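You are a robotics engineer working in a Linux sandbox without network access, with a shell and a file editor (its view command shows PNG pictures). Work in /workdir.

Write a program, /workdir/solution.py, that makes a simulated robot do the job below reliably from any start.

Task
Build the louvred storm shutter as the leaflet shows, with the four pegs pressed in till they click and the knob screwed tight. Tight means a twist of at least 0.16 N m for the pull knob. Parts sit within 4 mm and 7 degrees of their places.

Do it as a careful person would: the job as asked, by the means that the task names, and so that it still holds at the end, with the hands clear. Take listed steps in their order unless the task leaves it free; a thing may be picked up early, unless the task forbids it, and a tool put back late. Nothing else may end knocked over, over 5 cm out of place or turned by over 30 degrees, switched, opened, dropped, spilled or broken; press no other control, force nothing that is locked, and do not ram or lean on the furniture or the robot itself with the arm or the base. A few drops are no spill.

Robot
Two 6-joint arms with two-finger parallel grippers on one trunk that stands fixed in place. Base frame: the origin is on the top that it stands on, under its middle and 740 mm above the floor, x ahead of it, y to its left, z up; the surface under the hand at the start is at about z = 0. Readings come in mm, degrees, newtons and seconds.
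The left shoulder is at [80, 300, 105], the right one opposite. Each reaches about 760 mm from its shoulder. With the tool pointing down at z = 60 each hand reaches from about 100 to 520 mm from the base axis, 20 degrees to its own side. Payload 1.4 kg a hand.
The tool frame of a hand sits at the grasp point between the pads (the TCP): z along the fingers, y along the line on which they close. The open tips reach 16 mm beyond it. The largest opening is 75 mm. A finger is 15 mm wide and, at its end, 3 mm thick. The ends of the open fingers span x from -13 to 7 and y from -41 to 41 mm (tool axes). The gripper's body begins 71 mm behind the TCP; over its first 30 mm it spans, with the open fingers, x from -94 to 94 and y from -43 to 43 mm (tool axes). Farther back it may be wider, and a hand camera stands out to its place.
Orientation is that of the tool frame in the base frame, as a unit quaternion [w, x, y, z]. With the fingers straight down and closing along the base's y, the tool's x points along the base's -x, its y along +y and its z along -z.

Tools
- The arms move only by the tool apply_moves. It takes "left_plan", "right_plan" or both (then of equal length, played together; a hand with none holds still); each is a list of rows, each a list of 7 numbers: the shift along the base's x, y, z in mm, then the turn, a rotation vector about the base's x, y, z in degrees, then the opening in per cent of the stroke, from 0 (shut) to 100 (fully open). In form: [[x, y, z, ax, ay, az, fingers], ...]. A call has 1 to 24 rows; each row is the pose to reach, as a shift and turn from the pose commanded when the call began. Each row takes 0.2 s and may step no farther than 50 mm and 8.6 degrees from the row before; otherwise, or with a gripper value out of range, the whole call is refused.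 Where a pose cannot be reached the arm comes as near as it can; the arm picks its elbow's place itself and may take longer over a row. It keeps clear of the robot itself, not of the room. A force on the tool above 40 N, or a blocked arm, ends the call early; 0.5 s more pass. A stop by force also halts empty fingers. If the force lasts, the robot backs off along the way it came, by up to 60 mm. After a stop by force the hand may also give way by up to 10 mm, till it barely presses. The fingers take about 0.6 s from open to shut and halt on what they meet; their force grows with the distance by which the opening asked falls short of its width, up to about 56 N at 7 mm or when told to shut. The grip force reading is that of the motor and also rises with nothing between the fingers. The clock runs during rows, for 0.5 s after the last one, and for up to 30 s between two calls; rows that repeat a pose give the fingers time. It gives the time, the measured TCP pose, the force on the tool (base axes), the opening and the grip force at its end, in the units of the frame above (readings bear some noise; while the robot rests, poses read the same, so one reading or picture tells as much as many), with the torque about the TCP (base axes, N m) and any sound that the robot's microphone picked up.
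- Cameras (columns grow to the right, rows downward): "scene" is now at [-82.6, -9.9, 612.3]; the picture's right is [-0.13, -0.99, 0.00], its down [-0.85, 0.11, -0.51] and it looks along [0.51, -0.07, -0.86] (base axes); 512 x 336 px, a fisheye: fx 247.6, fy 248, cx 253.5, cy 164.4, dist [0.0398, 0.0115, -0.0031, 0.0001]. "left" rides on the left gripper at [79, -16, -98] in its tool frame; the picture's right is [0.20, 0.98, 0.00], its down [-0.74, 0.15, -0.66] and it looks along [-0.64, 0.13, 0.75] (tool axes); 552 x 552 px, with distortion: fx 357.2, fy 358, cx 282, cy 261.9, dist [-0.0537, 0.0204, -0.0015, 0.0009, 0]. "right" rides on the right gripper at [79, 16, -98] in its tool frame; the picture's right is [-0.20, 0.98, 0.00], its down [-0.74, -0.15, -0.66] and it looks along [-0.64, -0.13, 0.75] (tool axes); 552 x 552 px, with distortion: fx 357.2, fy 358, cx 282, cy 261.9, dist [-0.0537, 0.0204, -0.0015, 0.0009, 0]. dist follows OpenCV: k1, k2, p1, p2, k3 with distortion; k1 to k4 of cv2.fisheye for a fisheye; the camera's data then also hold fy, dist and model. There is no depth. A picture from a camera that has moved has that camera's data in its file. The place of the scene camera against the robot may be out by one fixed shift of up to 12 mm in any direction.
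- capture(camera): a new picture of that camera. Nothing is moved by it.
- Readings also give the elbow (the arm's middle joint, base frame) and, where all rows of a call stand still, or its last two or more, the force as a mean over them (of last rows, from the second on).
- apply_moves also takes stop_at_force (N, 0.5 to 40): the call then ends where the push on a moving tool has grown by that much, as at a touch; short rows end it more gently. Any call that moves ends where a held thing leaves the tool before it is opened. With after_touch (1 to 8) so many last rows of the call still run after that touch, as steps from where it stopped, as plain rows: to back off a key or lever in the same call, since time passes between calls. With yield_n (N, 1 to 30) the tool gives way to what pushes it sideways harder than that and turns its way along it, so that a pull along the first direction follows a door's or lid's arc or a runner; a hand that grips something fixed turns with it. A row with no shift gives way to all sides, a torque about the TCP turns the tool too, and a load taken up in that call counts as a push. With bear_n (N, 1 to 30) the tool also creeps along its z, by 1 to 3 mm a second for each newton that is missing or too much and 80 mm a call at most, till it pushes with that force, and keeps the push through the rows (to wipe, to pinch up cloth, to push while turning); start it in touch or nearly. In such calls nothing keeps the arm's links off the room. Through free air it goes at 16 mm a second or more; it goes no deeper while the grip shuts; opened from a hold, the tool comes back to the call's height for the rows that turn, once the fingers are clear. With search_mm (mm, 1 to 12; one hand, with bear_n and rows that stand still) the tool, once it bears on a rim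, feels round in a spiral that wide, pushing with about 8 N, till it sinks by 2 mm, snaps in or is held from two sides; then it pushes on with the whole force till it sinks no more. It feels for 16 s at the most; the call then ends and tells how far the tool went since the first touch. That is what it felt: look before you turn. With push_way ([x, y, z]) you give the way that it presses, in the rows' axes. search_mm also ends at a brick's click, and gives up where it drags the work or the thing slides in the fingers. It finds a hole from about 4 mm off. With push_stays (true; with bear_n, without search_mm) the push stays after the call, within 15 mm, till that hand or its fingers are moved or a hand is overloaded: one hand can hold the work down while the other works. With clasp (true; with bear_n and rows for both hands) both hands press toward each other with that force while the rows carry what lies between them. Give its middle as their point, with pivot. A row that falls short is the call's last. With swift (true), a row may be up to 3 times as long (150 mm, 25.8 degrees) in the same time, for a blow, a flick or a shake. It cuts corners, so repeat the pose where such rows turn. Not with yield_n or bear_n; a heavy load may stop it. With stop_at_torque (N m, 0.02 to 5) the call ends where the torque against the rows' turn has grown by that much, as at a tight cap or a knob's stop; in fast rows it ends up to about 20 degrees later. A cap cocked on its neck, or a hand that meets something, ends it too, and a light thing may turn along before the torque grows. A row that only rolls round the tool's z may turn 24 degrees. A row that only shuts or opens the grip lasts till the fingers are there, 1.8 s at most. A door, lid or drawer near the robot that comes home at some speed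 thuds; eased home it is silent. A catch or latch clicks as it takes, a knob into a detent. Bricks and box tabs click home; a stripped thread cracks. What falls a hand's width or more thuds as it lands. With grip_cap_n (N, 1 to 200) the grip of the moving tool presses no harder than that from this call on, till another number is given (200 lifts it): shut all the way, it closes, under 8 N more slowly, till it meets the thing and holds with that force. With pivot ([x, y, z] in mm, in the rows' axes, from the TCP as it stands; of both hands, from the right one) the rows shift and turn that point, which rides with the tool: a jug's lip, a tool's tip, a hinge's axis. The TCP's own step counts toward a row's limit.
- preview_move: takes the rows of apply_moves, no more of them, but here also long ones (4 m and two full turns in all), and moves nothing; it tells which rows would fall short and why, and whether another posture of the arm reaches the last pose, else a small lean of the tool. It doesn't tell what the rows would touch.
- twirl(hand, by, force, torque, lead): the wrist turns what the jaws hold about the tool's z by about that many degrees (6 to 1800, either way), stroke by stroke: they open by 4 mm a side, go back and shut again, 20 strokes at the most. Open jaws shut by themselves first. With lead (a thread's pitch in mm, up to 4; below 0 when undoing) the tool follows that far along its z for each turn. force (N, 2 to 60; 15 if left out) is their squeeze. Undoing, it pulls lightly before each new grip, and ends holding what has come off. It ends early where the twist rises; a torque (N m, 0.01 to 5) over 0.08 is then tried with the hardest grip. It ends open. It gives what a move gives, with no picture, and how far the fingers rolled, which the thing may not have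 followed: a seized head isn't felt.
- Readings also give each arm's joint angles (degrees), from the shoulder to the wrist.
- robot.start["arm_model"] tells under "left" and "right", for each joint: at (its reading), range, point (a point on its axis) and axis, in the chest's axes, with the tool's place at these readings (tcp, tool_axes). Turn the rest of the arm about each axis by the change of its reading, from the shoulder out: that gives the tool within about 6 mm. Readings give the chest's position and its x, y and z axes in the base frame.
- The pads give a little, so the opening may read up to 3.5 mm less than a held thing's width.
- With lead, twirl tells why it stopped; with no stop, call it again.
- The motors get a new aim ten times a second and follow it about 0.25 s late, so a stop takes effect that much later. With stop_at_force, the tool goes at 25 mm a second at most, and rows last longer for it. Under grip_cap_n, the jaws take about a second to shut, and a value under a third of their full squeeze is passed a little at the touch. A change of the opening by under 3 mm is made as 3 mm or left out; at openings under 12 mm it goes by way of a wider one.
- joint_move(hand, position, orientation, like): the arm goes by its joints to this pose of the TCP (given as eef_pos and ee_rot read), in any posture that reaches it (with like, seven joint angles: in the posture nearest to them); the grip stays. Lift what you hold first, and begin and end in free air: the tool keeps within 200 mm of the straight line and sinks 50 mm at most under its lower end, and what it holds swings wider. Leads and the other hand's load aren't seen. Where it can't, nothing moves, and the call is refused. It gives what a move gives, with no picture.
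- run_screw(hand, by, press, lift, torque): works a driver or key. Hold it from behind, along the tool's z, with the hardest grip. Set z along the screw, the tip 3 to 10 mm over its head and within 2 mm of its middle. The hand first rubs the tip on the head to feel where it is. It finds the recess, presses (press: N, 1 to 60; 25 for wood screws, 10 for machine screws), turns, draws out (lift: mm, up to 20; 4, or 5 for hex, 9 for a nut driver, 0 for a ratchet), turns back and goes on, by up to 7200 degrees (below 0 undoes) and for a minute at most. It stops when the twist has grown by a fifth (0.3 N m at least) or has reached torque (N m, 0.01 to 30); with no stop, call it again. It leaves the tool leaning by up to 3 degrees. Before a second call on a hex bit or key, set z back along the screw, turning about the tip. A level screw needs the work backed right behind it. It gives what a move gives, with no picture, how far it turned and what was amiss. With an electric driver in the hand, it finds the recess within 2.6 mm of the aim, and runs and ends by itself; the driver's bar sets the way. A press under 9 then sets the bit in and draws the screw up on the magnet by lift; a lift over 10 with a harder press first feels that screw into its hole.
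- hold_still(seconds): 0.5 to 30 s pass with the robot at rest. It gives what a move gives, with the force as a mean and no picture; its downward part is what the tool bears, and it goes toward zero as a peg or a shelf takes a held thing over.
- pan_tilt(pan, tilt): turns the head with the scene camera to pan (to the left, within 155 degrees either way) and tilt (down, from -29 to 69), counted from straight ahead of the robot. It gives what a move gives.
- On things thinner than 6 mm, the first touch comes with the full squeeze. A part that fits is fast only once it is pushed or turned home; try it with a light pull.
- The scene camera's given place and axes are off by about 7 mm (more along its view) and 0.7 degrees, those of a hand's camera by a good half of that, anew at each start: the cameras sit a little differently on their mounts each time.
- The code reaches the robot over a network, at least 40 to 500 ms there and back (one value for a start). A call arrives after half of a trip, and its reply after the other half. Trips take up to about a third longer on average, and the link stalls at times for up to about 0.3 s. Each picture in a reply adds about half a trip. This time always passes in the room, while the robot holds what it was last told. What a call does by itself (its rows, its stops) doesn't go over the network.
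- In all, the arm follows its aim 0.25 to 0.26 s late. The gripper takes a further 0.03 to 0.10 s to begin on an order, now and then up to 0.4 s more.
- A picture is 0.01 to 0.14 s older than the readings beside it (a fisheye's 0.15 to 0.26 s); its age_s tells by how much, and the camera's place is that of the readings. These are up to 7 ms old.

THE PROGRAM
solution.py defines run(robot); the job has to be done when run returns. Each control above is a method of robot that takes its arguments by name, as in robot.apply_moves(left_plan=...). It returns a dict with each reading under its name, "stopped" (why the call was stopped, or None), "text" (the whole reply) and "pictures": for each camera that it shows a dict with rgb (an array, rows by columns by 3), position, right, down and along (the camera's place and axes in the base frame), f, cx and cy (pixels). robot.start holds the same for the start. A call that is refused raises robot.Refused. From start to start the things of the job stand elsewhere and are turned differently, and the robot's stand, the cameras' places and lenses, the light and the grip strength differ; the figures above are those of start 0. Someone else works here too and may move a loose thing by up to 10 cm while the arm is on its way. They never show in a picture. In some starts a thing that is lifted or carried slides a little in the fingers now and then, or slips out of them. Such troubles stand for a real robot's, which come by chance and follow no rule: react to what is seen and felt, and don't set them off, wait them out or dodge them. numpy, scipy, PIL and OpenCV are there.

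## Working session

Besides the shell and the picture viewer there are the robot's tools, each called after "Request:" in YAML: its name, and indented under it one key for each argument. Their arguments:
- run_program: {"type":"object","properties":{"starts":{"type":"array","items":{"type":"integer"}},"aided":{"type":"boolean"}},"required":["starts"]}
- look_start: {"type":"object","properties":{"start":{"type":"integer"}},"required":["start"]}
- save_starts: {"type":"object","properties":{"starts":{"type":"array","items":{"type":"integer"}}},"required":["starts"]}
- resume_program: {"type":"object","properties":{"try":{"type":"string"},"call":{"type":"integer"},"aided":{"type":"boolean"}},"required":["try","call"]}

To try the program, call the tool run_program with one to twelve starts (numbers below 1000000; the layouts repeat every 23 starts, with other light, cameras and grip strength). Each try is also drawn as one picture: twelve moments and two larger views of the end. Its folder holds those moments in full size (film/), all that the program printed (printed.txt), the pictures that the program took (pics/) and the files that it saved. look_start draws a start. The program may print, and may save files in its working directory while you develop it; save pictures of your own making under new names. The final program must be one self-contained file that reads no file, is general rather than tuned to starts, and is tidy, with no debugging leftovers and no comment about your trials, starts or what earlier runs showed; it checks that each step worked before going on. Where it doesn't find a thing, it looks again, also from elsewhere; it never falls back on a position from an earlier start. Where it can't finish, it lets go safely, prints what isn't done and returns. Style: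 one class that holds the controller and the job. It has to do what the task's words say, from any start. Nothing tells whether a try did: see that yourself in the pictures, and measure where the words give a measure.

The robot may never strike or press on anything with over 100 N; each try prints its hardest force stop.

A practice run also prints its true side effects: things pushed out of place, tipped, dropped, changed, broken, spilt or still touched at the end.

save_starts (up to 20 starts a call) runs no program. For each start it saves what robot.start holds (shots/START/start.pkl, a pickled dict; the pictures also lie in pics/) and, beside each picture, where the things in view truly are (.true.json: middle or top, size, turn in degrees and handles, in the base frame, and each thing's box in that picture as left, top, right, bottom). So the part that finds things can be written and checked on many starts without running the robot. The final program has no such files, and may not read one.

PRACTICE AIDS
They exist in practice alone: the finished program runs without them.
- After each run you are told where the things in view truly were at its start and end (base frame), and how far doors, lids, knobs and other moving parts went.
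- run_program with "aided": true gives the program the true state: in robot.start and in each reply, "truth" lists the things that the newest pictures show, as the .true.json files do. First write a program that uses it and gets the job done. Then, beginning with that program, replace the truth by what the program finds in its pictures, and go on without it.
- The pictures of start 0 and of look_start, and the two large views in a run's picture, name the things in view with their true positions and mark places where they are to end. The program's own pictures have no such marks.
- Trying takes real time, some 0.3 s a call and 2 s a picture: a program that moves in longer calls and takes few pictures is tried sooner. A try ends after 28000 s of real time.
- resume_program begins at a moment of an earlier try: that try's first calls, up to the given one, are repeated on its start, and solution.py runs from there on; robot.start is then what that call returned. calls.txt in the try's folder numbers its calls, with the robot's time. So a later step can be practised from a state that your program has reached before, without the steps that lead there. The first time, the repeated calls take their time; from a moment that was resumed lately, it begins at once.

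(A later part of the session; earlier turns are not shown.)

```bash
cd /workdir/dev; cat p4_arm.py p5_motion.py
```

```text
# ---------------------------------------------------------------- what is known of an arm and of the room

FINGER_BALLS = np.array(
    [[x, r, z, r] for x, z, r in (
        (5.3, 13.6, 1.4), (1.2, 13.6, 1.4), (-3.4, 13.6, 1.4), (4.6, 7, 2.1), (-2, 7, 2.1), (-9, 7, 1.8), (4, 0, 2.7),
        (-6, 0, 2.5), (-15, 0, 2), (3.3, -9, 3.5), (-10, -9, 3.1), (-22.5, -9, 2.8), (1.2, -20, 5.5), (-14, -20, 4.5),
        (-31, -21, 4), (-1.5, -32, 8), (-22, -32, 6), (-44, -35, 5.5), (-4.5, -46, 11), (-28, -46, 9), (-57, -45, 7),
        (-6, -58, 13), (-35, -58, 11), (-71, -54, 9))] + [[-89, y, -57, 5] for y in (7, 18)])
BODY_BALLS = np.array([[x, y, -87, 17] for x in (-16, -47, -78) for y in (-28, 0, 28)]
                      + [[-44, 0, z, 38] for z in (-118, -145, -172)]
                      + [[15, 4, -117, 11], [48, 10, -112, 11], [86, 17, -107, 19]], float)
TOOL_BALLS = 2 * len(FINGER_BALLS) + len(BODY_BALLS)
LINK_BALLS = [(4, 3, 0.5, 36), (4, 3, 1, 38), (3, 2, 0.2, 34), (3, 2, 0.4, 34), (3, 2, 0.6, 36), (3, 2, 0.8, 42),
              (3, 2, 1, 50), (2, 1, 0.25, 42), (2, 1, 0.5, 40), (2, 1, 0.75, 40), (2, 1, 1, 48)]


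def gravity_torques(hand, q):
    """The torque (N m) that the arm's weight puts on each joint."""
    T, points, axes = arm_chain(hand, q)
    centres = np.vstack([(points[1:4] + points[2:5]) / 2, points[4], apply(T, [0, 0, -110])])
    weights = np.triu(np.ones((6, 5)), -1) * [1.2, 1.0, 0.45, 0.4, 0.9] * -9.81e-3
    moments = weights @ centres - weights.sum(1)[:, None] * points
    return (cross(moments, Z) * axes).sum(1)


def tool_balls(hand, width, T):
    """Balls (x, y, z, radius) that fill the gripper at the pose T."""
    finger = FINGER_BALLS + [0, width / 2, 0, 0]
    balls = np.vstack([finger, finger * [1, -1, 1, 1], BODY_BALLS * [1, -SIDE[hand], 1, 1]])
    balls[:, :3] = apply(T, balls[:, :3])
    return balls


def between(balls, others):
    """The least gap between two sets of balls."""
    return float((cdist(balls[:, :3], others[:, :3]) - balls[:, 3:] - others[:, 3]).min())


class Thing:
    """Something on the bench: its shape, where it is taken to be, and whether a hand's camera saw it there."""

    def __init__(self, shape, pose):
        self.shape, self.pose, self.sure = shape, pose, False

    def lowest(self):
        return apply(self.pose, self.shape.corners)[:, 2].min()

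    def bounds(self):
        return apply(self.pose, self.shape.boxes.reshape(-1, 3))

    def doubt(self, mm):
        """The covariance of its pose if its points may be off by about so much, but not off the bench."""
        squares = self.shape.corners ** 2
        levers = np.sqrt((squares.sum(1)[:, None] - squares).max(0))
        doubt = spread(self.pose, mm, np.degrees(0.6 * mm / levers))
        if self.lowest() < 1.5 and self.shape.round:
            doubt[2, 2] = 0.1
        return doubt


class Arm:
    """An arm's readings, command and load, with running estimates of its friction and of its errors.

    The errors are the state of a Kalman filter, six numbers each: joint offsets, a share of them that
    changes with posture, the joints' give under gravity, the step of the base and the step of the tool.
    """
    SPREADS = np.array([[1.5] * 6, [0.12] * 6, [0.01, 0.08, 0.08, 0.25, 0.3, 0.1], [10, 10, 5, 1, 1, 1],
                        [1, 1, 1, 0.3, 0.3, 0.3]])
    FRICTION = np.array([0.46, 0.45, 1.0, 1.45, 1.25, 1.0])
    SAG = np.array([0, -0.17, -0.17, 0, 0, 0])
    STIFFNESS = np.array([80.0, 80.0, 80.0, 10.0, 10.0, 10.0])
    BACKLASH = np.array([0.18, 0.06, 0.04, 0.06, 0.08, 0.06])

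    def __init__(self, hand):
        self.hand, self.mount = hand, nominal_mount(hand)
        self.errors, self.doubt = np.zeros((5, 6)), np.diag(self.SPREADS.ravel() ** 2)
        self.errors[2, 3:5] = 0.55
        self.base = self.tool = np.eye(4)
        self.q = self.aim = self.load = self.hold = self.grasp = None
        self.way, self.extra_lag = np.zeros(6), np.zeros((2, 6))
        self.width = self.opening = 75.0
        self.aim_known, self.barred, self.views = False, [], []

    def read(self, q, width):
        moved = np.abs(q - (q if self.q is None else self.q)).sum()
        if moved > 0.3:
            keep = np.ones((5, 6))
            keep[1] = 0.8 * math.exp(-moved / 60)
            self.errors *= keep
            self.doubt *= np.outer(keep, keep)
            self.doubt += np.diag(((1 - keep ** 2) * self.SPREADS ** 2).ravel())
        self.q, self.width = q, width
        self.carry()

    def carry(self):
        if self.load:
            self.load.pose = self.pose() @ self.hold

    def bend(self, q):
        offset, drift, give = self.errors[:3]
        return offset + drift + give * gravity_torques(self.hand, q + offset) - self.BACKLASH * self.way

    def pose(self):
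        return self.base @ forward(self.hand, self.q + self.bend(self.q)) @ self.tool

    def joints(self, T, rough=False):
        """The readings at which the tool truly has this pose; rough ones can be had for an array of poses."""
        q = joints_for(self.hand, inverse(self.base) @ T @ inverse(self.tool))
        return q - (self.errors[0] if rough or np.isnan(q).any() else self.bend(q - self.errors[0]))

    def slopes(self, point):
        """The step, about this point, that the tool makes for one unit of each error."""
        T = self.pose()
        J = jacobian(self.hand, self.q + self.errors[0])
        return carried(point - T[:3, 3]) @ np.hstack([
            J, J, J * gravity_torques(self.hand, self.q), carried(T[:3, 3] - arm_base(self.hand)),
            np.kron(np.eye(2), T[:3, :3])])

    def correct(self, change):
        self.errors += change.reshape(5, 6)
        self.base = nudged(shift(arm_base(self.hand)), self.errors[3]) @ shift(-arm_base(self.hand))
        self.tool = nudged(np.eye(4), self.errors[4])
        self.carry()

    def lag(self, q, way):
        """By how much each joint's command has to lead it when it turns that way."""
        friction = self.FRICTION + [0, 0.115 * abs(gravity_torques(self.hand, q)[1]), 0, 0, 0, 0]
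        return self.SAG + way * (friction + np.where(way > 0, *self.extra_lag))

    def learn_lag(self, goal, moving):
        short = np.clip((goal - self.q) * self.way, -0.4, 0.4) * moving
        self.extra_lag += 0.55 * short * np.array([self.way > 0, self.way < 0])
        self.extra_lag = np.clip(self.extra_lag, -0.6 * self.FRICTION, 0.9 * self.FRICTION)

    def balls(self, q, width, load=None):
        """Balls (x, y, z, radius) that fill the gripper, the arm and, last, the load (shape, pose in hand)."""
        T, points, _ = arm_chain(self.hand, q + self.errors[0] + self.errors[1])
        balls = [tool_balls(self.hand, width, T @ self.tool),
                 [[*(points[a] + (points[b] - points[a]) * f), r] for a, b, f, r in LINK_BALLS]]
        if load:
            outline = apply(T @ self.tool @ load[1], load[0].points[::1 + len(load[0].points) // 30])
            balls.append(np.column_stack([outline, np.zeros(len(outline))]))
        balls = np.vstack(balls)
        balls[:, :3] = apply(self.base, balls[:, :3])
        return balls

    def cargo(self):
        return self.load and (self.load.shape, self.hold)


class Room:
    """The obstacles that one arm has to mind: boxes round things, the bench, and balls of the other arm."""

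    def __init__(self, arm, things, balls=None):
        boxes = [(inverse(thing.pose), low, high) for thing in things for low, high in thing.shape.boxes]
        self.axes = np.vstack([T[:3, :3] for T, _, _ in boxes]).T
        self.middles = np.concatenate([(low + high) / 2 - T[:3, 3] for T, low, high in boxes])
        self.halves = np.concatenate([(high - low) / 2 for _, low, high in boxes])
        self.arm, self.other = arm, balls

    def distances(self, points):
        """From each point to the nearest box; below zero within one."""
        beyond = (np.abs(points @ self.axes - self.middles) - self.halves).reshape(len(points), -1, 3)
        return (np.sqrt((np.maximum(beyond, 0) ** 2).sum(2)) + np.minimum(beyond.max(2), 0)).min(1)

    def clearance(self, q, width, load=None):
        """The least gap round the arm at these joint angles; the fingertips may brush the bench."""
        balls = self.arm.balls(q, width, load)
        arm_end = TOOL_BALLS + len(LINK_BALLS)
        own, moving = balls[arm_end - 3:arm_end], np.delete(balls, range(TOOL_BALLS, arm_end), 0)
        free = np.delete(balls, [arm_end - 2, arm_end - 1], 0)
        heights, fingers = free[:, 2] - free[:, 3], 2 * len(FINGER_BALLS)
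        gap = min((self.distances(free[:, :3]) - free[:, 3]).min(), 4 * (heights[:fingers].min() + 2),
                  heights[fingers:].min(), between(moving, own) - 20)
        return gap if self.other is None else min(gap, between(balls, self.other) - 12)


# ---------------------------------------------------------------- the controller and the job

class Setback(Exception):
    """A step did not work out; the job takes stock and has another go."""


class Place:
    """Where a part is taken or let go: its equivalent poses there, and the shift that lifts it away."""

    def __init__(self, kind, pose, away=60 * Z):
        if kind.round and abs(pose[2, 2]) < 0.9:
            pose = pose_of(pose[:3, 3], Z, pose[:3, 2] * [1, 1, 0])
        elif kind.round:
            pose = pose_of(pose[:3, 3], X, pose[2, 2] * Z)
        self.kind, self.pose, self.poses, self.away = kind, pose, pose @ kind.turns, away


class Seat(Place):
    """Where a part belongs (home); it is let go so many millimetres short of that."""

    def __init__(self, name, kind, home, up, short, lift):
        super().__init__(kind, shift(up * short) @ home, up * lift)
        self.name, self.home, self.up, self.part, self.done = name, home, up, None, False

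    def misfit(self):
        """The step from home to where its part is, in the axes of the part."""
        pose = max(inverse(self.home) @ self.part.pose @ self.kind.turns, key=np.trace)
        step = gap(np.eye(4), pose)
        return step * [1, 1, 1, 1, 1, not self.kind.round]


class ShutterBuilder:
    """Finds the parts, moves the arms and builds the shutter."""

    def __init__(self, robot):
        self.robot, self.random = robot, np.random.default_rng(0)
        self.arms = [Arm(hand) for hand in HANDS]
        self.things, self.seats = [Thing(TRUNK, np.eye(4))], []
        self.frame, self.bench, self.last_seen = None, np.ones(MAP.shape[:2], bool), {}
        self.balances, self.grippers, self.slots, self.dropped = {}, {}, [], set()
        self.pans, self.scene_error, self.clicked = itertools.cycle((0, -20, 15)), 0.0, False
        self.take_readings(robot.start)

    # ------------------------------------------------------------ moving

    def take_readings(self, reply):
        for arm in self.arms:
            arm.read(np.delete(reply[arm.hand + "_joint angles"], 2), reply[arm.hand + "_width"])
        self.clicked |= "snap" in reply["text"] or "click" in reply["text"]
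        return reply

    def other(self, arm):
        return self.arms[arm is self.arms[0]]

    def reset_aim(self, arm):
        """Makes the arm's command known exactly, by sending it to where it is."""
        arm.aim = forward(arm.hand, arm.q + arm.lag(arm.q, np.zeros(6)))
        x, y, z, w = Rotation.from_matrix(arm.aim[:3, :3]).as_quat().tolist()
        try:
            self.take_readings(self.robot.joint_move(hand=arm.hand, position=arm.aim[:3, 3].tolist(),
                                                     orientation=[w, x, y, z], like=np.insert(arm.q, 2, 0).tolist()))
            arm.aim_known = True
        except self.robot.Refused:
            pass

    def play(self, arm, aims, **options):
        """Commands these joint angles, one set a row, and gives the last reply."""
        poses = [forward(arm.hand, q) for q in aims]
        while poses:
            steps = [gap(arm.aim, T) for T in poses[:24]]
            steps = list(itertools.takewhile(lambda step: length(step[3:]) < 110, steps))
            rows = [[*step.tolist(), arm.opening / 0.75] for step in steps]
            reply = self.take_readings(self.robot.apply_moves(**{arm.hand + "_plan": rows}, **options))
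            arm.aim, poses = poses[len(rows) - 1], poses[len(rows):]
            if reply["stopped"] or "out of reach" in reply["text"]:
                arm.aim, arm.aim_known = forward(arm.hand, arm.q), False
                arm.barred.append(arm.q)
                raise Setback(f"the {arm.hand} arm was stopped: {reply['stopped'] or 'out of reach'}")
        return reply

    def sweep(self, arm, aims, pace=1.0, **options):
        """Eases the command along these joint angles; at pace 1 the rows are as long as they may be."""
        aims = [joints_for(arm.hand, arm.aim), *aims]
        fine = np.vstack([aims[0]] + [np.linspace(a, b, int(np.abs(b - a).max() / 2) + 2)[1:]
                                      for a, b in zip(aims, aims[1:])])
        poses = [forward(arm.hand, q) for q in fine]
        sizes = [max(length(step[:3]) / 44, length(step[3:]) / 7) for step in map(gap, poses, poses[1:])]
        progress = np.cumsum([0, *np.maximum(sizes, np.abs(np.diff(fine, axis=0)).max(1) / 9) + 1e-6])
        t = np.linspace(0, 1, math.ceil(1.5 * progress[-1] / pace) + 1)[1:]
        at = progress[-1] * np.append(t * t * (3 - 2 * t), 1)
        return self.play(arm, np.column_stack([np.interp(at, progress, column) for column in fine.T]), **options)

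    def follow(self, arm, path, pace=1.0, free=True):
        """Takes the joints through the path, each one commanded ahead by its friction."""
        aims, last = [], arm.q
        lead = joints_for(arm.hand, arm.aim) - arm.q
        for q in path:
            moving = np.abs(q - last) > 0.07
            arm.way = np.where(moving, np.sign(q - last), arm.way)
            lead, last = np.where(moving, arm.lag(q, arm.way), lead), np.where(moving, q, last)
            aims.append(last + lead)
        reply = self.sweep(arm, aims, pace)
        if free:
            arm.learn_lag(path[-1], moving)
        return reply

    def glide(self, arm, goal, pace=0.3, free=True):
        """Takes the tool along a straight line."""
        start = arm.pose()
        step = gap(start, goal)
        count = math.ceil(max(length(step[:3]) / 4, length(step[3:]) / 1.5, 1))
        path = [arm.joints(nudged(start, step * (n + 1) / count)) for n in range(count)]
        if min(map(joint_room, path)) < min(1.0, joint_room(arm.q) - 1):
            raise Setback(f"the {arm.hand} arm cannot reach")
        return self.follow(arm, path, pace, free)

    def settle(self, arm, goal, tolerance=0.8):
        """Brings the tool to within so many millimetres of the goal; a degree counts as three of them."""
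        for _ in range(6):
            step = gap(arm.pose(), goal)
            if max(length(step[:3]), 3 * length(step[3:])) < tolerance:
                return True
            self.glide(arm, goal, 0.5)
        return False

    def grip(self, arm, opening, **options):
        """Sets the fingers' opening (mm), with the joints' commands slack so that the arm stays put."""
        arm.opening = opening
        self.play(arm, [arm.q + arm.lag(arm.q, np.zeros(6))] * 4, **options)

    # ------------------------------------------------------------ finding ways

    def room(self, arm, without=(), alone=False):
        loads = [each.load for each in self.arms]
        other = self.other(arm)
        balls = None if alone else other.balls(other.q, other.width, other.cargo())
        return Room(arm, [thing for thing in self.things if thing not in loads and thing not in without], balls)

    def route(self, arm, goal, room):
        """Joint angles that lead to the goal well clear of everything, or None."""
        width, load, ends = arm.opening if not arm.load else arm.width, arm.cargo(), (arm.q, goal)
        tight = [(forward(arm.hand, q)[:3, 3], room.clearance(q, width, load)) for q in ends]
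        weights = np.array([1.0, 1.0, 0.8, 0.45, 0.4, 0.3])

        def clear(a, b):
            for q in np.linspace(a, b, int(np.abs((b - a) * weights).sum() / 2.5) + 2)[1:]:
                place = forward(arm.hand, q)[:3, 3]
                if joint_room(q) < min(4, joint_room(a), joint_room(b)) - 0.5:
                    return False
                eased = [(length(place - end), end[2], clearance) for end, clearance in tight]
                if place[2] < min(110, *(z + 0.3 * far - 6 for far, z, _ in eased)):
                    return False
                if room.clearance(q, width, load) < min(30, *(gap + 0.15 * far - 4 for far, _, gap in eased)):
                    return False
            return True

        nodes = [*ends] + [q - np.array(lift) for q in ends
                           for lift in ([0, 7, 0, 0, 0, 0], [0, 18, 0, -8, 0, 0], [0, 35, -8, -20, 0, 0])]
        nodes += [np.array([q[0], -40, 115, 65, 90, roll]) for q in ends for roll in (arm.q[5], goal[5])]
        for _ in range(30):
            nodes.append(arm.q + (goal - arm.q) * self.random.uniform(size=6)
                         + self.random.normal([0, -20, 0, 0, 0, 0], [15, 15, 20, 20, 20, 20]))
        nodes = np.array(nodes[:2] + [q for q in nodes[2:] if joint_room(q) > 4])
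        costs = cdist(nodes * weights, nodes * weights) + 3
        path = cheapest_path(costs, lambda a, b: costs[a, b] if clear(nodes[a], nodes[b]) else math.inf, 300)
        return None if path is None else nodes[path[1:]]

    def travel(self, arm, goal, together=False):
        """Takes the arm to these joint angles; the other arm makes way unless the two work together."""
        if joint_room(goal) < 1:
            raise Setback(f"the {arm.hand} arm cannot reach")
        if not together:
            self.make_way(arm, [goal])
        path = self.route(arm, goal, self.room(arm))
        if path is None and not together:
            self.park(self.other(arm), [arm.q, goal])
            path = self.route(arm, goal, self.room(arm))
        if path is None:
            raise Setback(f"the {arm.hand} arm finds no free way")
        self.follow(arm, path, free=arm.aim_known)
        if not arm.aim_known:
            self.reset_aim(arm)

    def apart(self, arm, postures, other_q):
        """The least distance between the arm in these postures and the other arm in that one."""
        other = self.other(arm)
        mine = np.vstack([arm.balls(q, arm.width, arm.cargo()) for q in postures])
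        return between(mine, other.balls(other_q, other.width, other.cargo()))

    def make_way(self, arm, postures):
        if self.apart(arm, postures, self.other(arm).q) < 80:
            self.park(self.other(arm), [arm.q, *postures])

    def park(self, arm, postures=()):
        """Folds the arm up, out of the way of the other one in these postures."""
        for azimuth in (0, -35, -70, 35):
            goal = np.array([azimuth, -40, 115, 65, 90, 0.0])
            if not len(postures) or self.apart(self.other(arm), postures, goal) > 80:
                path = self.route(arm, goal, self.room(arm))
                if path is not None:
                    self.follow(arm, path)
                    return

    def ease(self, arm, tools):
        """For an array of tool poses: how awkward they are by the joints' limits and the bench alone; inf if barred."""
        q = arm.joints(tools, rough=True)
        body = tool_balls(arm.hand, 30, np.eye(4))
        body = body[body[:, 2] < -50]
        height = (tools[..., 2, :3] @ body[:, :3].T + tools[..., 2, 3:] - body[:, 3]).min(-1)
        slack = np.where((height > 0) & (tools[..., 2, 2] < 0), joint_room(q), 0)
        return np.where(slack > 4, 15 / np.maximum(slack, 1) + (q[..., 5] / 150) ** 2, np.inf)

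    def effort(self, arm, room, T, aways, width):
        """How awkward it is to work at the tool pose T and to leave by these shifts; inf where it cannot be done."""
        tools = np.array([shift(away) @ T for away in (np.zeros(3), *aways)])
        awkward = self.ease(arm, tools).max()
        if awkward == math.inf:
            return math.inf
        postures = arm.joints(tools, rough=True)
        clearance = min(room.clearance(q, width) for q in postures)
        if clearance < -2:
            return math.inf
        barred = sum(6 * math.exp(-length(postures[0] - q) / 20) for q in arm.barred)
        return awkward + (2 / (1 + clearance) if clearance > 0 else 2 - 3 * clearance) + barred
```

```bash
cd /workdir/dev; cat p6_seeing.py
```

```text
    # ------------------------------------------------------------ measuring with the hands' cameras

    def gripper(self, arm):
        key = arm.hand, round(arm.width)
        if key not in self.grippers:
            self.grippers[key] = Shape("dark", gripper_solids(*key), 2.0)
        return self.grippers[key]

    def photograph(self, arm):
        data = self.robot.capture(camera=arm.hand)["pictures"][arm.hand]
        picture = Picture(data, arm.pose() @ arm.mount, self.balances.get(arm.hand))
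        self.balances[arm.hand] = picture.balance
        return picture

    def find_mount(self, arm, picture):
        """Places the camera on its gripper by the fingers' outline, the camera's place being the better known."""
        mount = picture.pose = nominal_mount(arm.hand)
        lever = carried(-mount[:3, 3])
        doubt = lever @ spread(mount, 4, 0.3) @ lever.T
        starts = np.vstack([np.zeros(3), 6 * np.eye(3), -6 * np.eye(3)])
        fits = [picture.fit(self.gripper(arm), np.eye(4), doubt, reach=30, start=shift(s)) for s in starts]
        best = max(fits, key=lambda fit: fit.count)
        best = picture.fit(self.gripper(arm), np.eye(4), doubt, reach=6, start=best.pose)
        arm.mount = inverse(best.pose) @ mount
        picture.pose = arm.pose() @ arm.mount
        return best.count > 80

    def screens(self, picture, thing):
        """The shapes and poses of whatever may hide a part of the thing."""
        eye, near = picture.pose[:3, 3], []
        sight = unit(thing.pose[:3, 3] - eye)
        for each in self.things:
            to = each.pose[:3, 3] - eye
            if (each is not thing and each.shape not in (TRUNK, WALL, HOLDER, REST)
                    and length(cross(to, sight)) < each.shape.radius + thing.shape.radius):
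                near.append((each.shape, each.pose))
        return near + [(self.gripper(arm), arm.pose()) for arm in self.arms]

    def best_fit(self, picture, thing, doubt, tries=16):
        """Fits the thing from its pose and, while that is poor, from others that the doubt allows."""
        others, scale = self.screens(picture, thing), [1, 1, 1] + [thing.shape.radius / 80] * 3
        mm = math.sqrt(np.linalg.eigvalsh(doubt * np.outer(scale, scale))[-1])
        pixels = mm * picture.K[0, 0] / length(thing.pose[:3, 3] - picture.pose[:3, 3])
        reach = min(max(2.5 * pixels, 7.0), 30.0)
        fit = picture.fit(thing.shape, thing.pose, doubt, others, reach)
        for _ in range(min(int(pixels / 1.5), tries)):
            if fit.share > 0.8 and fit.count > thing.shape.enough:
                break
            start = nudged(thing.pose, self.random.multivariate_normal(np.zeros(6), doubt))
            fit = max(fit, picture.fit(thing.shape, thing.pose, doubt, others, reach, start), key=Fit.worth)
        return fit

    def measure(self, arm, picture, thing, doubt, share=0.55):
        """Fits the thing in a hand's picture, and divides the correction between it and the arm's errors.

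        doubt is the covariance of the thing's own pose. Gives the fit, or None if the thing is not there.
        """
        slopes = arm.slopes(thing.pose[:3, 3]) * (thing is not arm.load)
        total = slopes @ arm.doubt @ slopes.T + doubt
        fit = self.best_fit(picture, thing, total)
        if thing.shape in (SLAT, STRIP) and fit.ends < 0.6:
            along, others = np.append(thing.pose[:3, 0], np.zeros(3)), self.screens(picture, thing)
            slack = np.outer(along, along) * 15 ** 2
            slid = max((picture.fit(thing.shape, thing.pose, total + slack, others, 12, nudged(fit.pose, along * mm))
                        for mm in (-27, -18, -11, -5, 5, 11, 18, 27)), key=Fit.worth)
            if slid.ends > max(fit.ends + 0.2, 0.45) and slid.worth() > fit.worth():
                fit, doubt, total = slid, doubt + slack, total + slack
        if fit.share < share or fit.count < thing.shape.enough:
            return None
        seen = inverse(picture.pose) @ fit.pose
        for _ in range(2):
            pull = np.linalg.solve(total, gap(thing.pose, picture.pose @ seen))
            if thing is not self.frame:
                thing.pose, thing.sure = nudged(thing.pose, doubt @ pull), True
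            for each in self.arms:
                if each.load is thing:
                    each.hold = inverse(each.pose()) @ thing.pose
            arm.correct(-arm.doubt @ slopes.T @ pull)
            picture.pose = arm.pose() @ arm.mount
        gain = fit.evidence @ np.linalg.inv(np.eye(6) + total @ fit.evidence)
        arm.doubt -= arm.doubt @ slopes.T @ gain @ slopes @ arm.doubt
        arm.doubt = (arm.doubt + arm.doubt.T) / 2
        return fit

    def see_frame(self, arm, picture):
        return self.measure(arm, picture, self.frame, spread(self.frame.pose, 0.15, 0.04))

    def see_load(self, arm, picture):
        """Measures how the load sits in the fingers, between whose pads it can slide and turn."""
        T = arm.pose()
        lever = carried(arm.load.pose[:3, 3] - apply(T, PAD))
        for loose in (1, 4):
            doubt = lever @ spread(T, [2 * loose, 0.3, 2 * loose], [0.6, 2 * loose, 0.4]) @ lever.T
            if self.measure(arm, picture, arm.load, doubt):
                return
        raise Setback(f"the {arm.hand} camera does not make out the {arm.load.shape.name} in the hand")

    def viewpoint(self, arm, points, distance, avoid=()):
        """Joint angles from which the hand's camera has a free view of the points, or None."""
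        point = points.mean(0)
        camera = [shift(-Z * distance * far) @ turn(Y * 20) @ shift(-arm.mount[:3, 3]) for far in (1.0, 1.3, 1.7)]
        tools = combined(shift(point), fan(Z, range(0, 360, 30)), fan(Y, (-5, -20, -35, -50, -65)), DOWN,
                         fan(Z, range(0, 360, 45)), camera)
        postures, cameras = arm.joints(tools, rough=True), tools @ arm.mount
        sights, local = point - cameras[:, :3, 3], (points - cameras[:, None, :3, 3]) @ cameras[:, :3, :3]
        far, outside = np.linalg.norm(sights, axis=1), np.abs(local[..., :2] / local[..., 2:] + [0, 0.35]) - [0.65, 0.3]
        costs = (4 * far / distance + 4 * sights[:, 2] / far + np.linalg.norm(postures - arm.q, axis=1) / 100
                 + 10 * np.maximum(outside, 0).max((1, 2)))
        for used in avoid:
            costs += 3 * np.exp(-np.linalg.norm(postures - used, axis=1) / 50)
        usable, room = np.flatnonzero(joint_room(postures) > 8), self.room(arm, alone=True)
        big = [thing for thing in self.things if thing.shape in (LEAFLET, TRUNK, FRAME)]
        for n in usable[np.argsort(costs[usable])][:200]:
            if (all(thing.shape.hit(thing.pose, point - sights[n], sights[n:n + 1] / far[n])[0][0] > far[n] - 3
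                    for thing in big) and room.clearance(postures[n], arm.width, arm.cargo()) > 35):
                return postures[n]
        return None

    def calibrate(self, arm):
        """Learns the camera's mount and the arm's errors from several views of the frame."""
        used, good, mounted = [], 0, False
        for distance in (300, 230, 260, 200, 330, 280, 240):
            goal = self.viewpoint(arm, self.frame.pose[None, :3, 3] + RAIL_TOP * Z, distance, used)
            if goal is None:
                continue
            used.append(goal)
            self.travel(arm, goal)
            picture = self.photograph(arm)
            mounted = mounted or self.find_mount(arm, picture)
            good += mounted and self.see_frame(arm, picture) is not None
            if good == 3:
                return
        raise Setback(f"the {arm.hand} camera does not make out the frame")

    # ------------------------------------------------------------ finding things

    def all_of(self, kind):
        return [thing for thing in self.things if thing.shape is kind]

    def loose(self, kind):
        """The known parts of a kind that are neither in their seats nor in a hand."""
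        taken = [seat.part for seat in self.seats] + [arm.load for arm in self.arms]
        return [part for part in self.all_of(kind) if part not in taken]

    def forget(self, part):
        self.things.remove(part)
        self.last_seen[part.shape] = part.pose[:3, 3]

    def on_frame(self, point):
        return (np.abs(apply(inverse(self.frame.pose), point)[:2]) < [120, 175]).all()

    def plan_view(self, picture, colour, level):
        """A map of how surely the cells at this height show the colour where no known thing accounts for it."""
        cells, eye = MAP + level * Z, picture.pose[:3, 3]
        pixels = picture.project(cells)
        shown = picture.shows(pixels, 1) & self.bench & (np.linalg.norm(cells - eye, axis=2) < 3 * (eye[2] - level))
        view = np.where(shown, picture.sample(picture.mask(colour), pixels), np.float32(0.15))
        marked = (view > 0.2) & (colour != "wood")
        balls = np.vstack([arm.balls(arm.q, arm.width)[0 if picture.fisheye else TOOL_BALLS:] for arm in self.arms])
        points, centres = cells[marked], balls[:, :3] - eye
        ahead = (points - eye) @ centres.T / np.linalg.norm(points - eye, axis=1)[:, None]
        covered = ((ahead > 0) & ((centres ** 2).sum(1) - ahead ** 2 < (balls[:, 3] + 3) ** 2)).any(1)
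        for thing in self.things:
            if thing.shape in (LEAFLET, TRUNK):
                covered |= picture.hidden(points, [(thing.shape, thing.pose)], 0, 12 if thing.shape is LEAFLET else 25)
            elif thing.shape.colour == colour:
                covered |= picture.hidden(points, [(thing.shape, thing.pose)], -200, 4)
        view[marked] *= ~covered
        return view

    def matches(self, view, kind, rest):
        """For each cell of the map: how well the kind's outline fits there at best, and at which heading."""
        scores, headings = np.zeros_like(view), np.zeros_like(view)
        x, y, wide, high = cv2.boundingRect(cv2.erode((view > 0.4).astype(np.uint8), np.ones((2, 2))))
        border = int(kind.radius / CELL / 2) + 10
        window = np.s_[max(y - border, 0):y + high + border, max(x - border, 0):x + wide + border]
        for yaw in np.arange(-90, 270 if kind is PEG else 90, max(2.5, 400 / kind.radius)) if wide else ():
            score = cv2.filter2D(view[window], -1, kind.footprint(turn(Z * yaw) @ rest, CELL))
            headings[window][score > scores[window]] = yaw
            scores[window] = np.maximum(scores[window], score)
        return scores, headings

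    def make_out(self, arm, picture, kind, place):
        """The part that a hand's picture shows at a place on the map, on the bench or on something; or None."""
        eye, spot, trials = picture.pose[:3, 3], place[:3, 3], []
        rise = (eye - spot) / (eye[2] - spot[2])
        for lift, yaw, rest in itertools.product((0, 14, RAIL_TOP), range(0, 360, 60 if kind is KNOB else 360), kind.rests):
            pose = turn(Z * (yaw + heading(place[:3, 0]))) @ rest
            pose[:3, 3] = spot + rise * (rest[2, 3] + lift - spot[2])
            thing = Thing(kind, pose)
            doubt = thing.doubt(4 if kind.round else 7)
            doubt[:3, :3] += np.outer(rise, rise) * (8 if lift else 1) ** 2
            fit = self.best_fit(picture, thing, doubt, 3)
            trials.append((fit.worth() * (0.9 if lift else 1), len(trials), thing, doubt, fit))
            if fit.share > 0.8 and fit.count > kind.enough:
                break
        thing, doubt, fit = max(trials)[2:]
        return thing if fit.share > 0.55 and self.measure(arm, picture, thing, doubt) else None

    def spot(self, picture, kind, arm=None):
        """Adds the missing things of a kind that a picture shows: roughly, or closely in one from the arm."""
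        if len(self.all_of(kind)) == kind.count:
            return
        rest = kind.rests[0]
        corners = apply(rest, kind.corners)
        level = rest[2, 3] if kind in PARTS else corners[:, 2].max()
        scores, headings = self.matches(self.plan_view(picture, "bright" if kind is RACK else kind.colour, level), kind, rest)
        for _ in range(kind.count + 3):
            cell = np.unravel_index(scores.argmax(), scores.shape)
            if scores[cell] < 0.27 or len(self.all_of(kind)) == kind.count:
                return
            place = shift(MAP[cell]) @ turn(Z * headings[cell])
            thing = self.make_out(arm, picture, kind, shift(level * Z) @ place) if arm else Thing(kind, place @ rest)
            local, margin = apply(inverse(place), MAP)[..., :2], 8 if arm else 20
            if thing is None:
                scores[np.linalg.norm(local, axis=2) < 4 + kind.radius / 6] = 0
            else:
                thing.score = scores[cell]
                scores[((local > corners.min(0)[:2] - margin) & (local < corners.max(0)[:2] + margin)).all(2)] = 0
                self.things.append(thing)

    def overview(self):
        """A picture of the whole bench from the scene camera, with the arms raised out of its way."""
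        for arm in self.arms:
            if self.frame is None:
                self.follow(arm, [arm.q - [0, 20 * (arm.q[1] > 0), 0, 0, 0, 0], RAISED])
            else:
                self.travel(arm, RAISED)
        self.robot.pan_tilt(pan=next(self.pans), tilt=56)
        self.robot.hold_still(seconds=0.5)
        data = self.robot.capture(camera="scene")["pictures"]["scene"]
        return Picture(data, pose_of(data["position"], data["right"], data["along"]))

    def find_room(self, picture):
        """Finds the bench's ends, with the wall at the right one, and the leaflet that stands at its back."""
        self.things, self.bench = self.things[:1], np.ones_like(self.bench)
        wood = self.plan_view(picture, "wood", 0)[(MAP[:, 0, 0] > 150) & (MAP[:, 0, 0] < 600)].mean(0)
        ends = MAP[0, np.convolve(wood > 0.5, np.ones(9), "same") > 4, 1]
        if len(ends) < 2:
            raise Setback("the bench is not to be seen")
        self.bench = (MAP[..., 1] > ends[0] + 10) & (MAP[..., 1] < ends[-1] - 10)
        self.things.append(Thing(WALL, shift(ends[0] * Y)))
        white = (self.plan_view(picture, "white", 0) > 0.5) & (MAP[..., 0] > 380)
        white = cv2.morphologyEx(white.astype(np.uint8), cv2.MORPH_OPEN, np.ones((5, 5)))
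        hulls = [cv2.convexHull(each) for each in cv2.findContours(white, cv2.RETR_EXTERNAL, cv2.CHAIN_APPROX_NONE)[0]]
        if hulls:
            columns, rows = cv2.approxPolyDP(max(hulls, key=cv2.contourArea), 5, True)[:, 0].T
            corners = MAP[rows, columns]
            a, b = max(zip(corners, np.roll(corners, -1, 0)), key=lambda edge: edge[1][1] - edge[0][1])
            if length(b - a) > 250:
                self.things.append(Thing(LEAFLET, pose_of((a + b) / 2, a - b, Z)))

    def find_frame(self, picture):
        """Places the frame on the bench, and gives by how much the camera has it too high."""
        self.spot(picture, FRAME)
        for frame in self.all_of(FRAME):
            rise = unit(picture.pose[:3, 3] - frame.pose[:3, 3])
            doubt = spread(frame.pose, 6, [0.5, 0.5, 3])
            doubt[:3, :3] += np.outer(rise, rise) * 15 ** 2
            fit = self.best_fit(picture, frame, doubt)
            if fit.share > 0.4:
                self.frame, frame.pose = frame, pose_of(fit.pose[:3, 3] * [1, 1, 0], fit.pose[:3, 0], Z)
                self.things += [Thing(BATTENS, frame.pose), Thing(STUD, frame.pose)]
                return fit.pose[2, 3]
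        raise Setback("the frame is not to be seen")

    def survey(self):
        """Finds the room, the frame and whatever else the scene camera shows."""
        picture = self.overview()
        if self.frame is None:
            self.find_room(picture)
            self.scene_error = self.find_frame(picture)
        picture.pose[2, 3] -= self.scene_error
        for kind in (STRIP, PEG, KNOB, BLOCK, REST) + (() if self.slots else (RACK,)):
            self.spot(picture, kind)

    def unpack(self, rack):
        """Takes note of the single slats in the rack and of their holder."""
        self.things.remove(rack)
        self.slots = [rack.pose @ slot for slot in RACK_SLOTS]
        self.things += [Thing(HOLDER, rack.pose)] + [Thing(SLAT, slot) for slot in self.slots]

    def face(self, points, distance):
        """Points a free hand's camera at the points, from a fresh side; gives that arm, or None."""
        for arm in sorted(self.arms, key=lambda arm: length(points.mean(0) - arm_base(arm.hand))):
            goal = None if arm.load else self.viewpoint(arm, points, distance, arm.views[-2:])
            if goal is not None:
                arm.views.append(goal)
                self.travel(arm, goal)
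                return arm
        return None

    def look_at(self, point, distance, target=None):
        """Looks at a point with a free hand's camera, and brings the things round it up to date."""
        arm = self.face(target.bounds() if target else point[None], distance)
        if arm is None:
            return
        picture = self.photograph(arm)
        self.see_frame(arm, picture)
        for thing in [thing for kind in (RACK, *PARTS, BLOCK, REST) for thing in self.loose(kind)]:
            middle = thing.pose[None, :3, 3]
            plain = (picture.shows(picture.project(middle), 60)[0] and length(middle - point) < 200
                     and not picture.hidden(middle + 5 * Z, self.screens(picture, thing), 12, 3)[0])
            if thing is target or plain and (thing.shape.round or thing.shape in (BLOCK, REST)):
                vague = thing.shape in (STRIP, PEG, KNOB) and not thing.sure
                if not vague and self.measure(arm, picture, thing, thing.doubt(3 if thing.sure else 8)):
                    if thing.shape is RACK:
                        self.unpack(thing)
                elif thing.shape not in (BLOCK, REST):
                    self.forget(thing)
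        for kind in PARTS if self.slots else PARTS[1:]:
            self.spot(picture, kind, arm)
        for slat in [Thing(SLAT, slot) for slot in self.slots]:
            if (len(self.all_of(SLAT)) < SLAT.count and all(length(gap(slat.pose, each.pose)[:3]) > 15 for each in self.all_of(SLAT))
                    and self.measure(arm, picture, slat, slat.doubt(3))):
                self.things.append(slat)

    def seek(self, kind):
        """Looks for a missing part: where one was last, then from above, then close up all over the bench."""
        known = len(self.loose(kind))
        points = [point + 10 * Z for point in MAP[60:380:95, 50::100][self.bench[60:380:95, 50::100]]]
        near = self.last_seen.get(kind, self.frame.pose[:3, 3] + 150 * X) * [1, 1, 0] + 10 * Z
        for point in [near, None, near + RAIL_TOP * Z, *sorted(points, key=lambda point: length(point - near))]:
            if point is None:
                self.survey()
            else:
                self.look_at(point, 280)
            if len(self.loose(kind)) > known:
                return
        raise Setback(f"a {kind.name} is nowhere to be seen")
```

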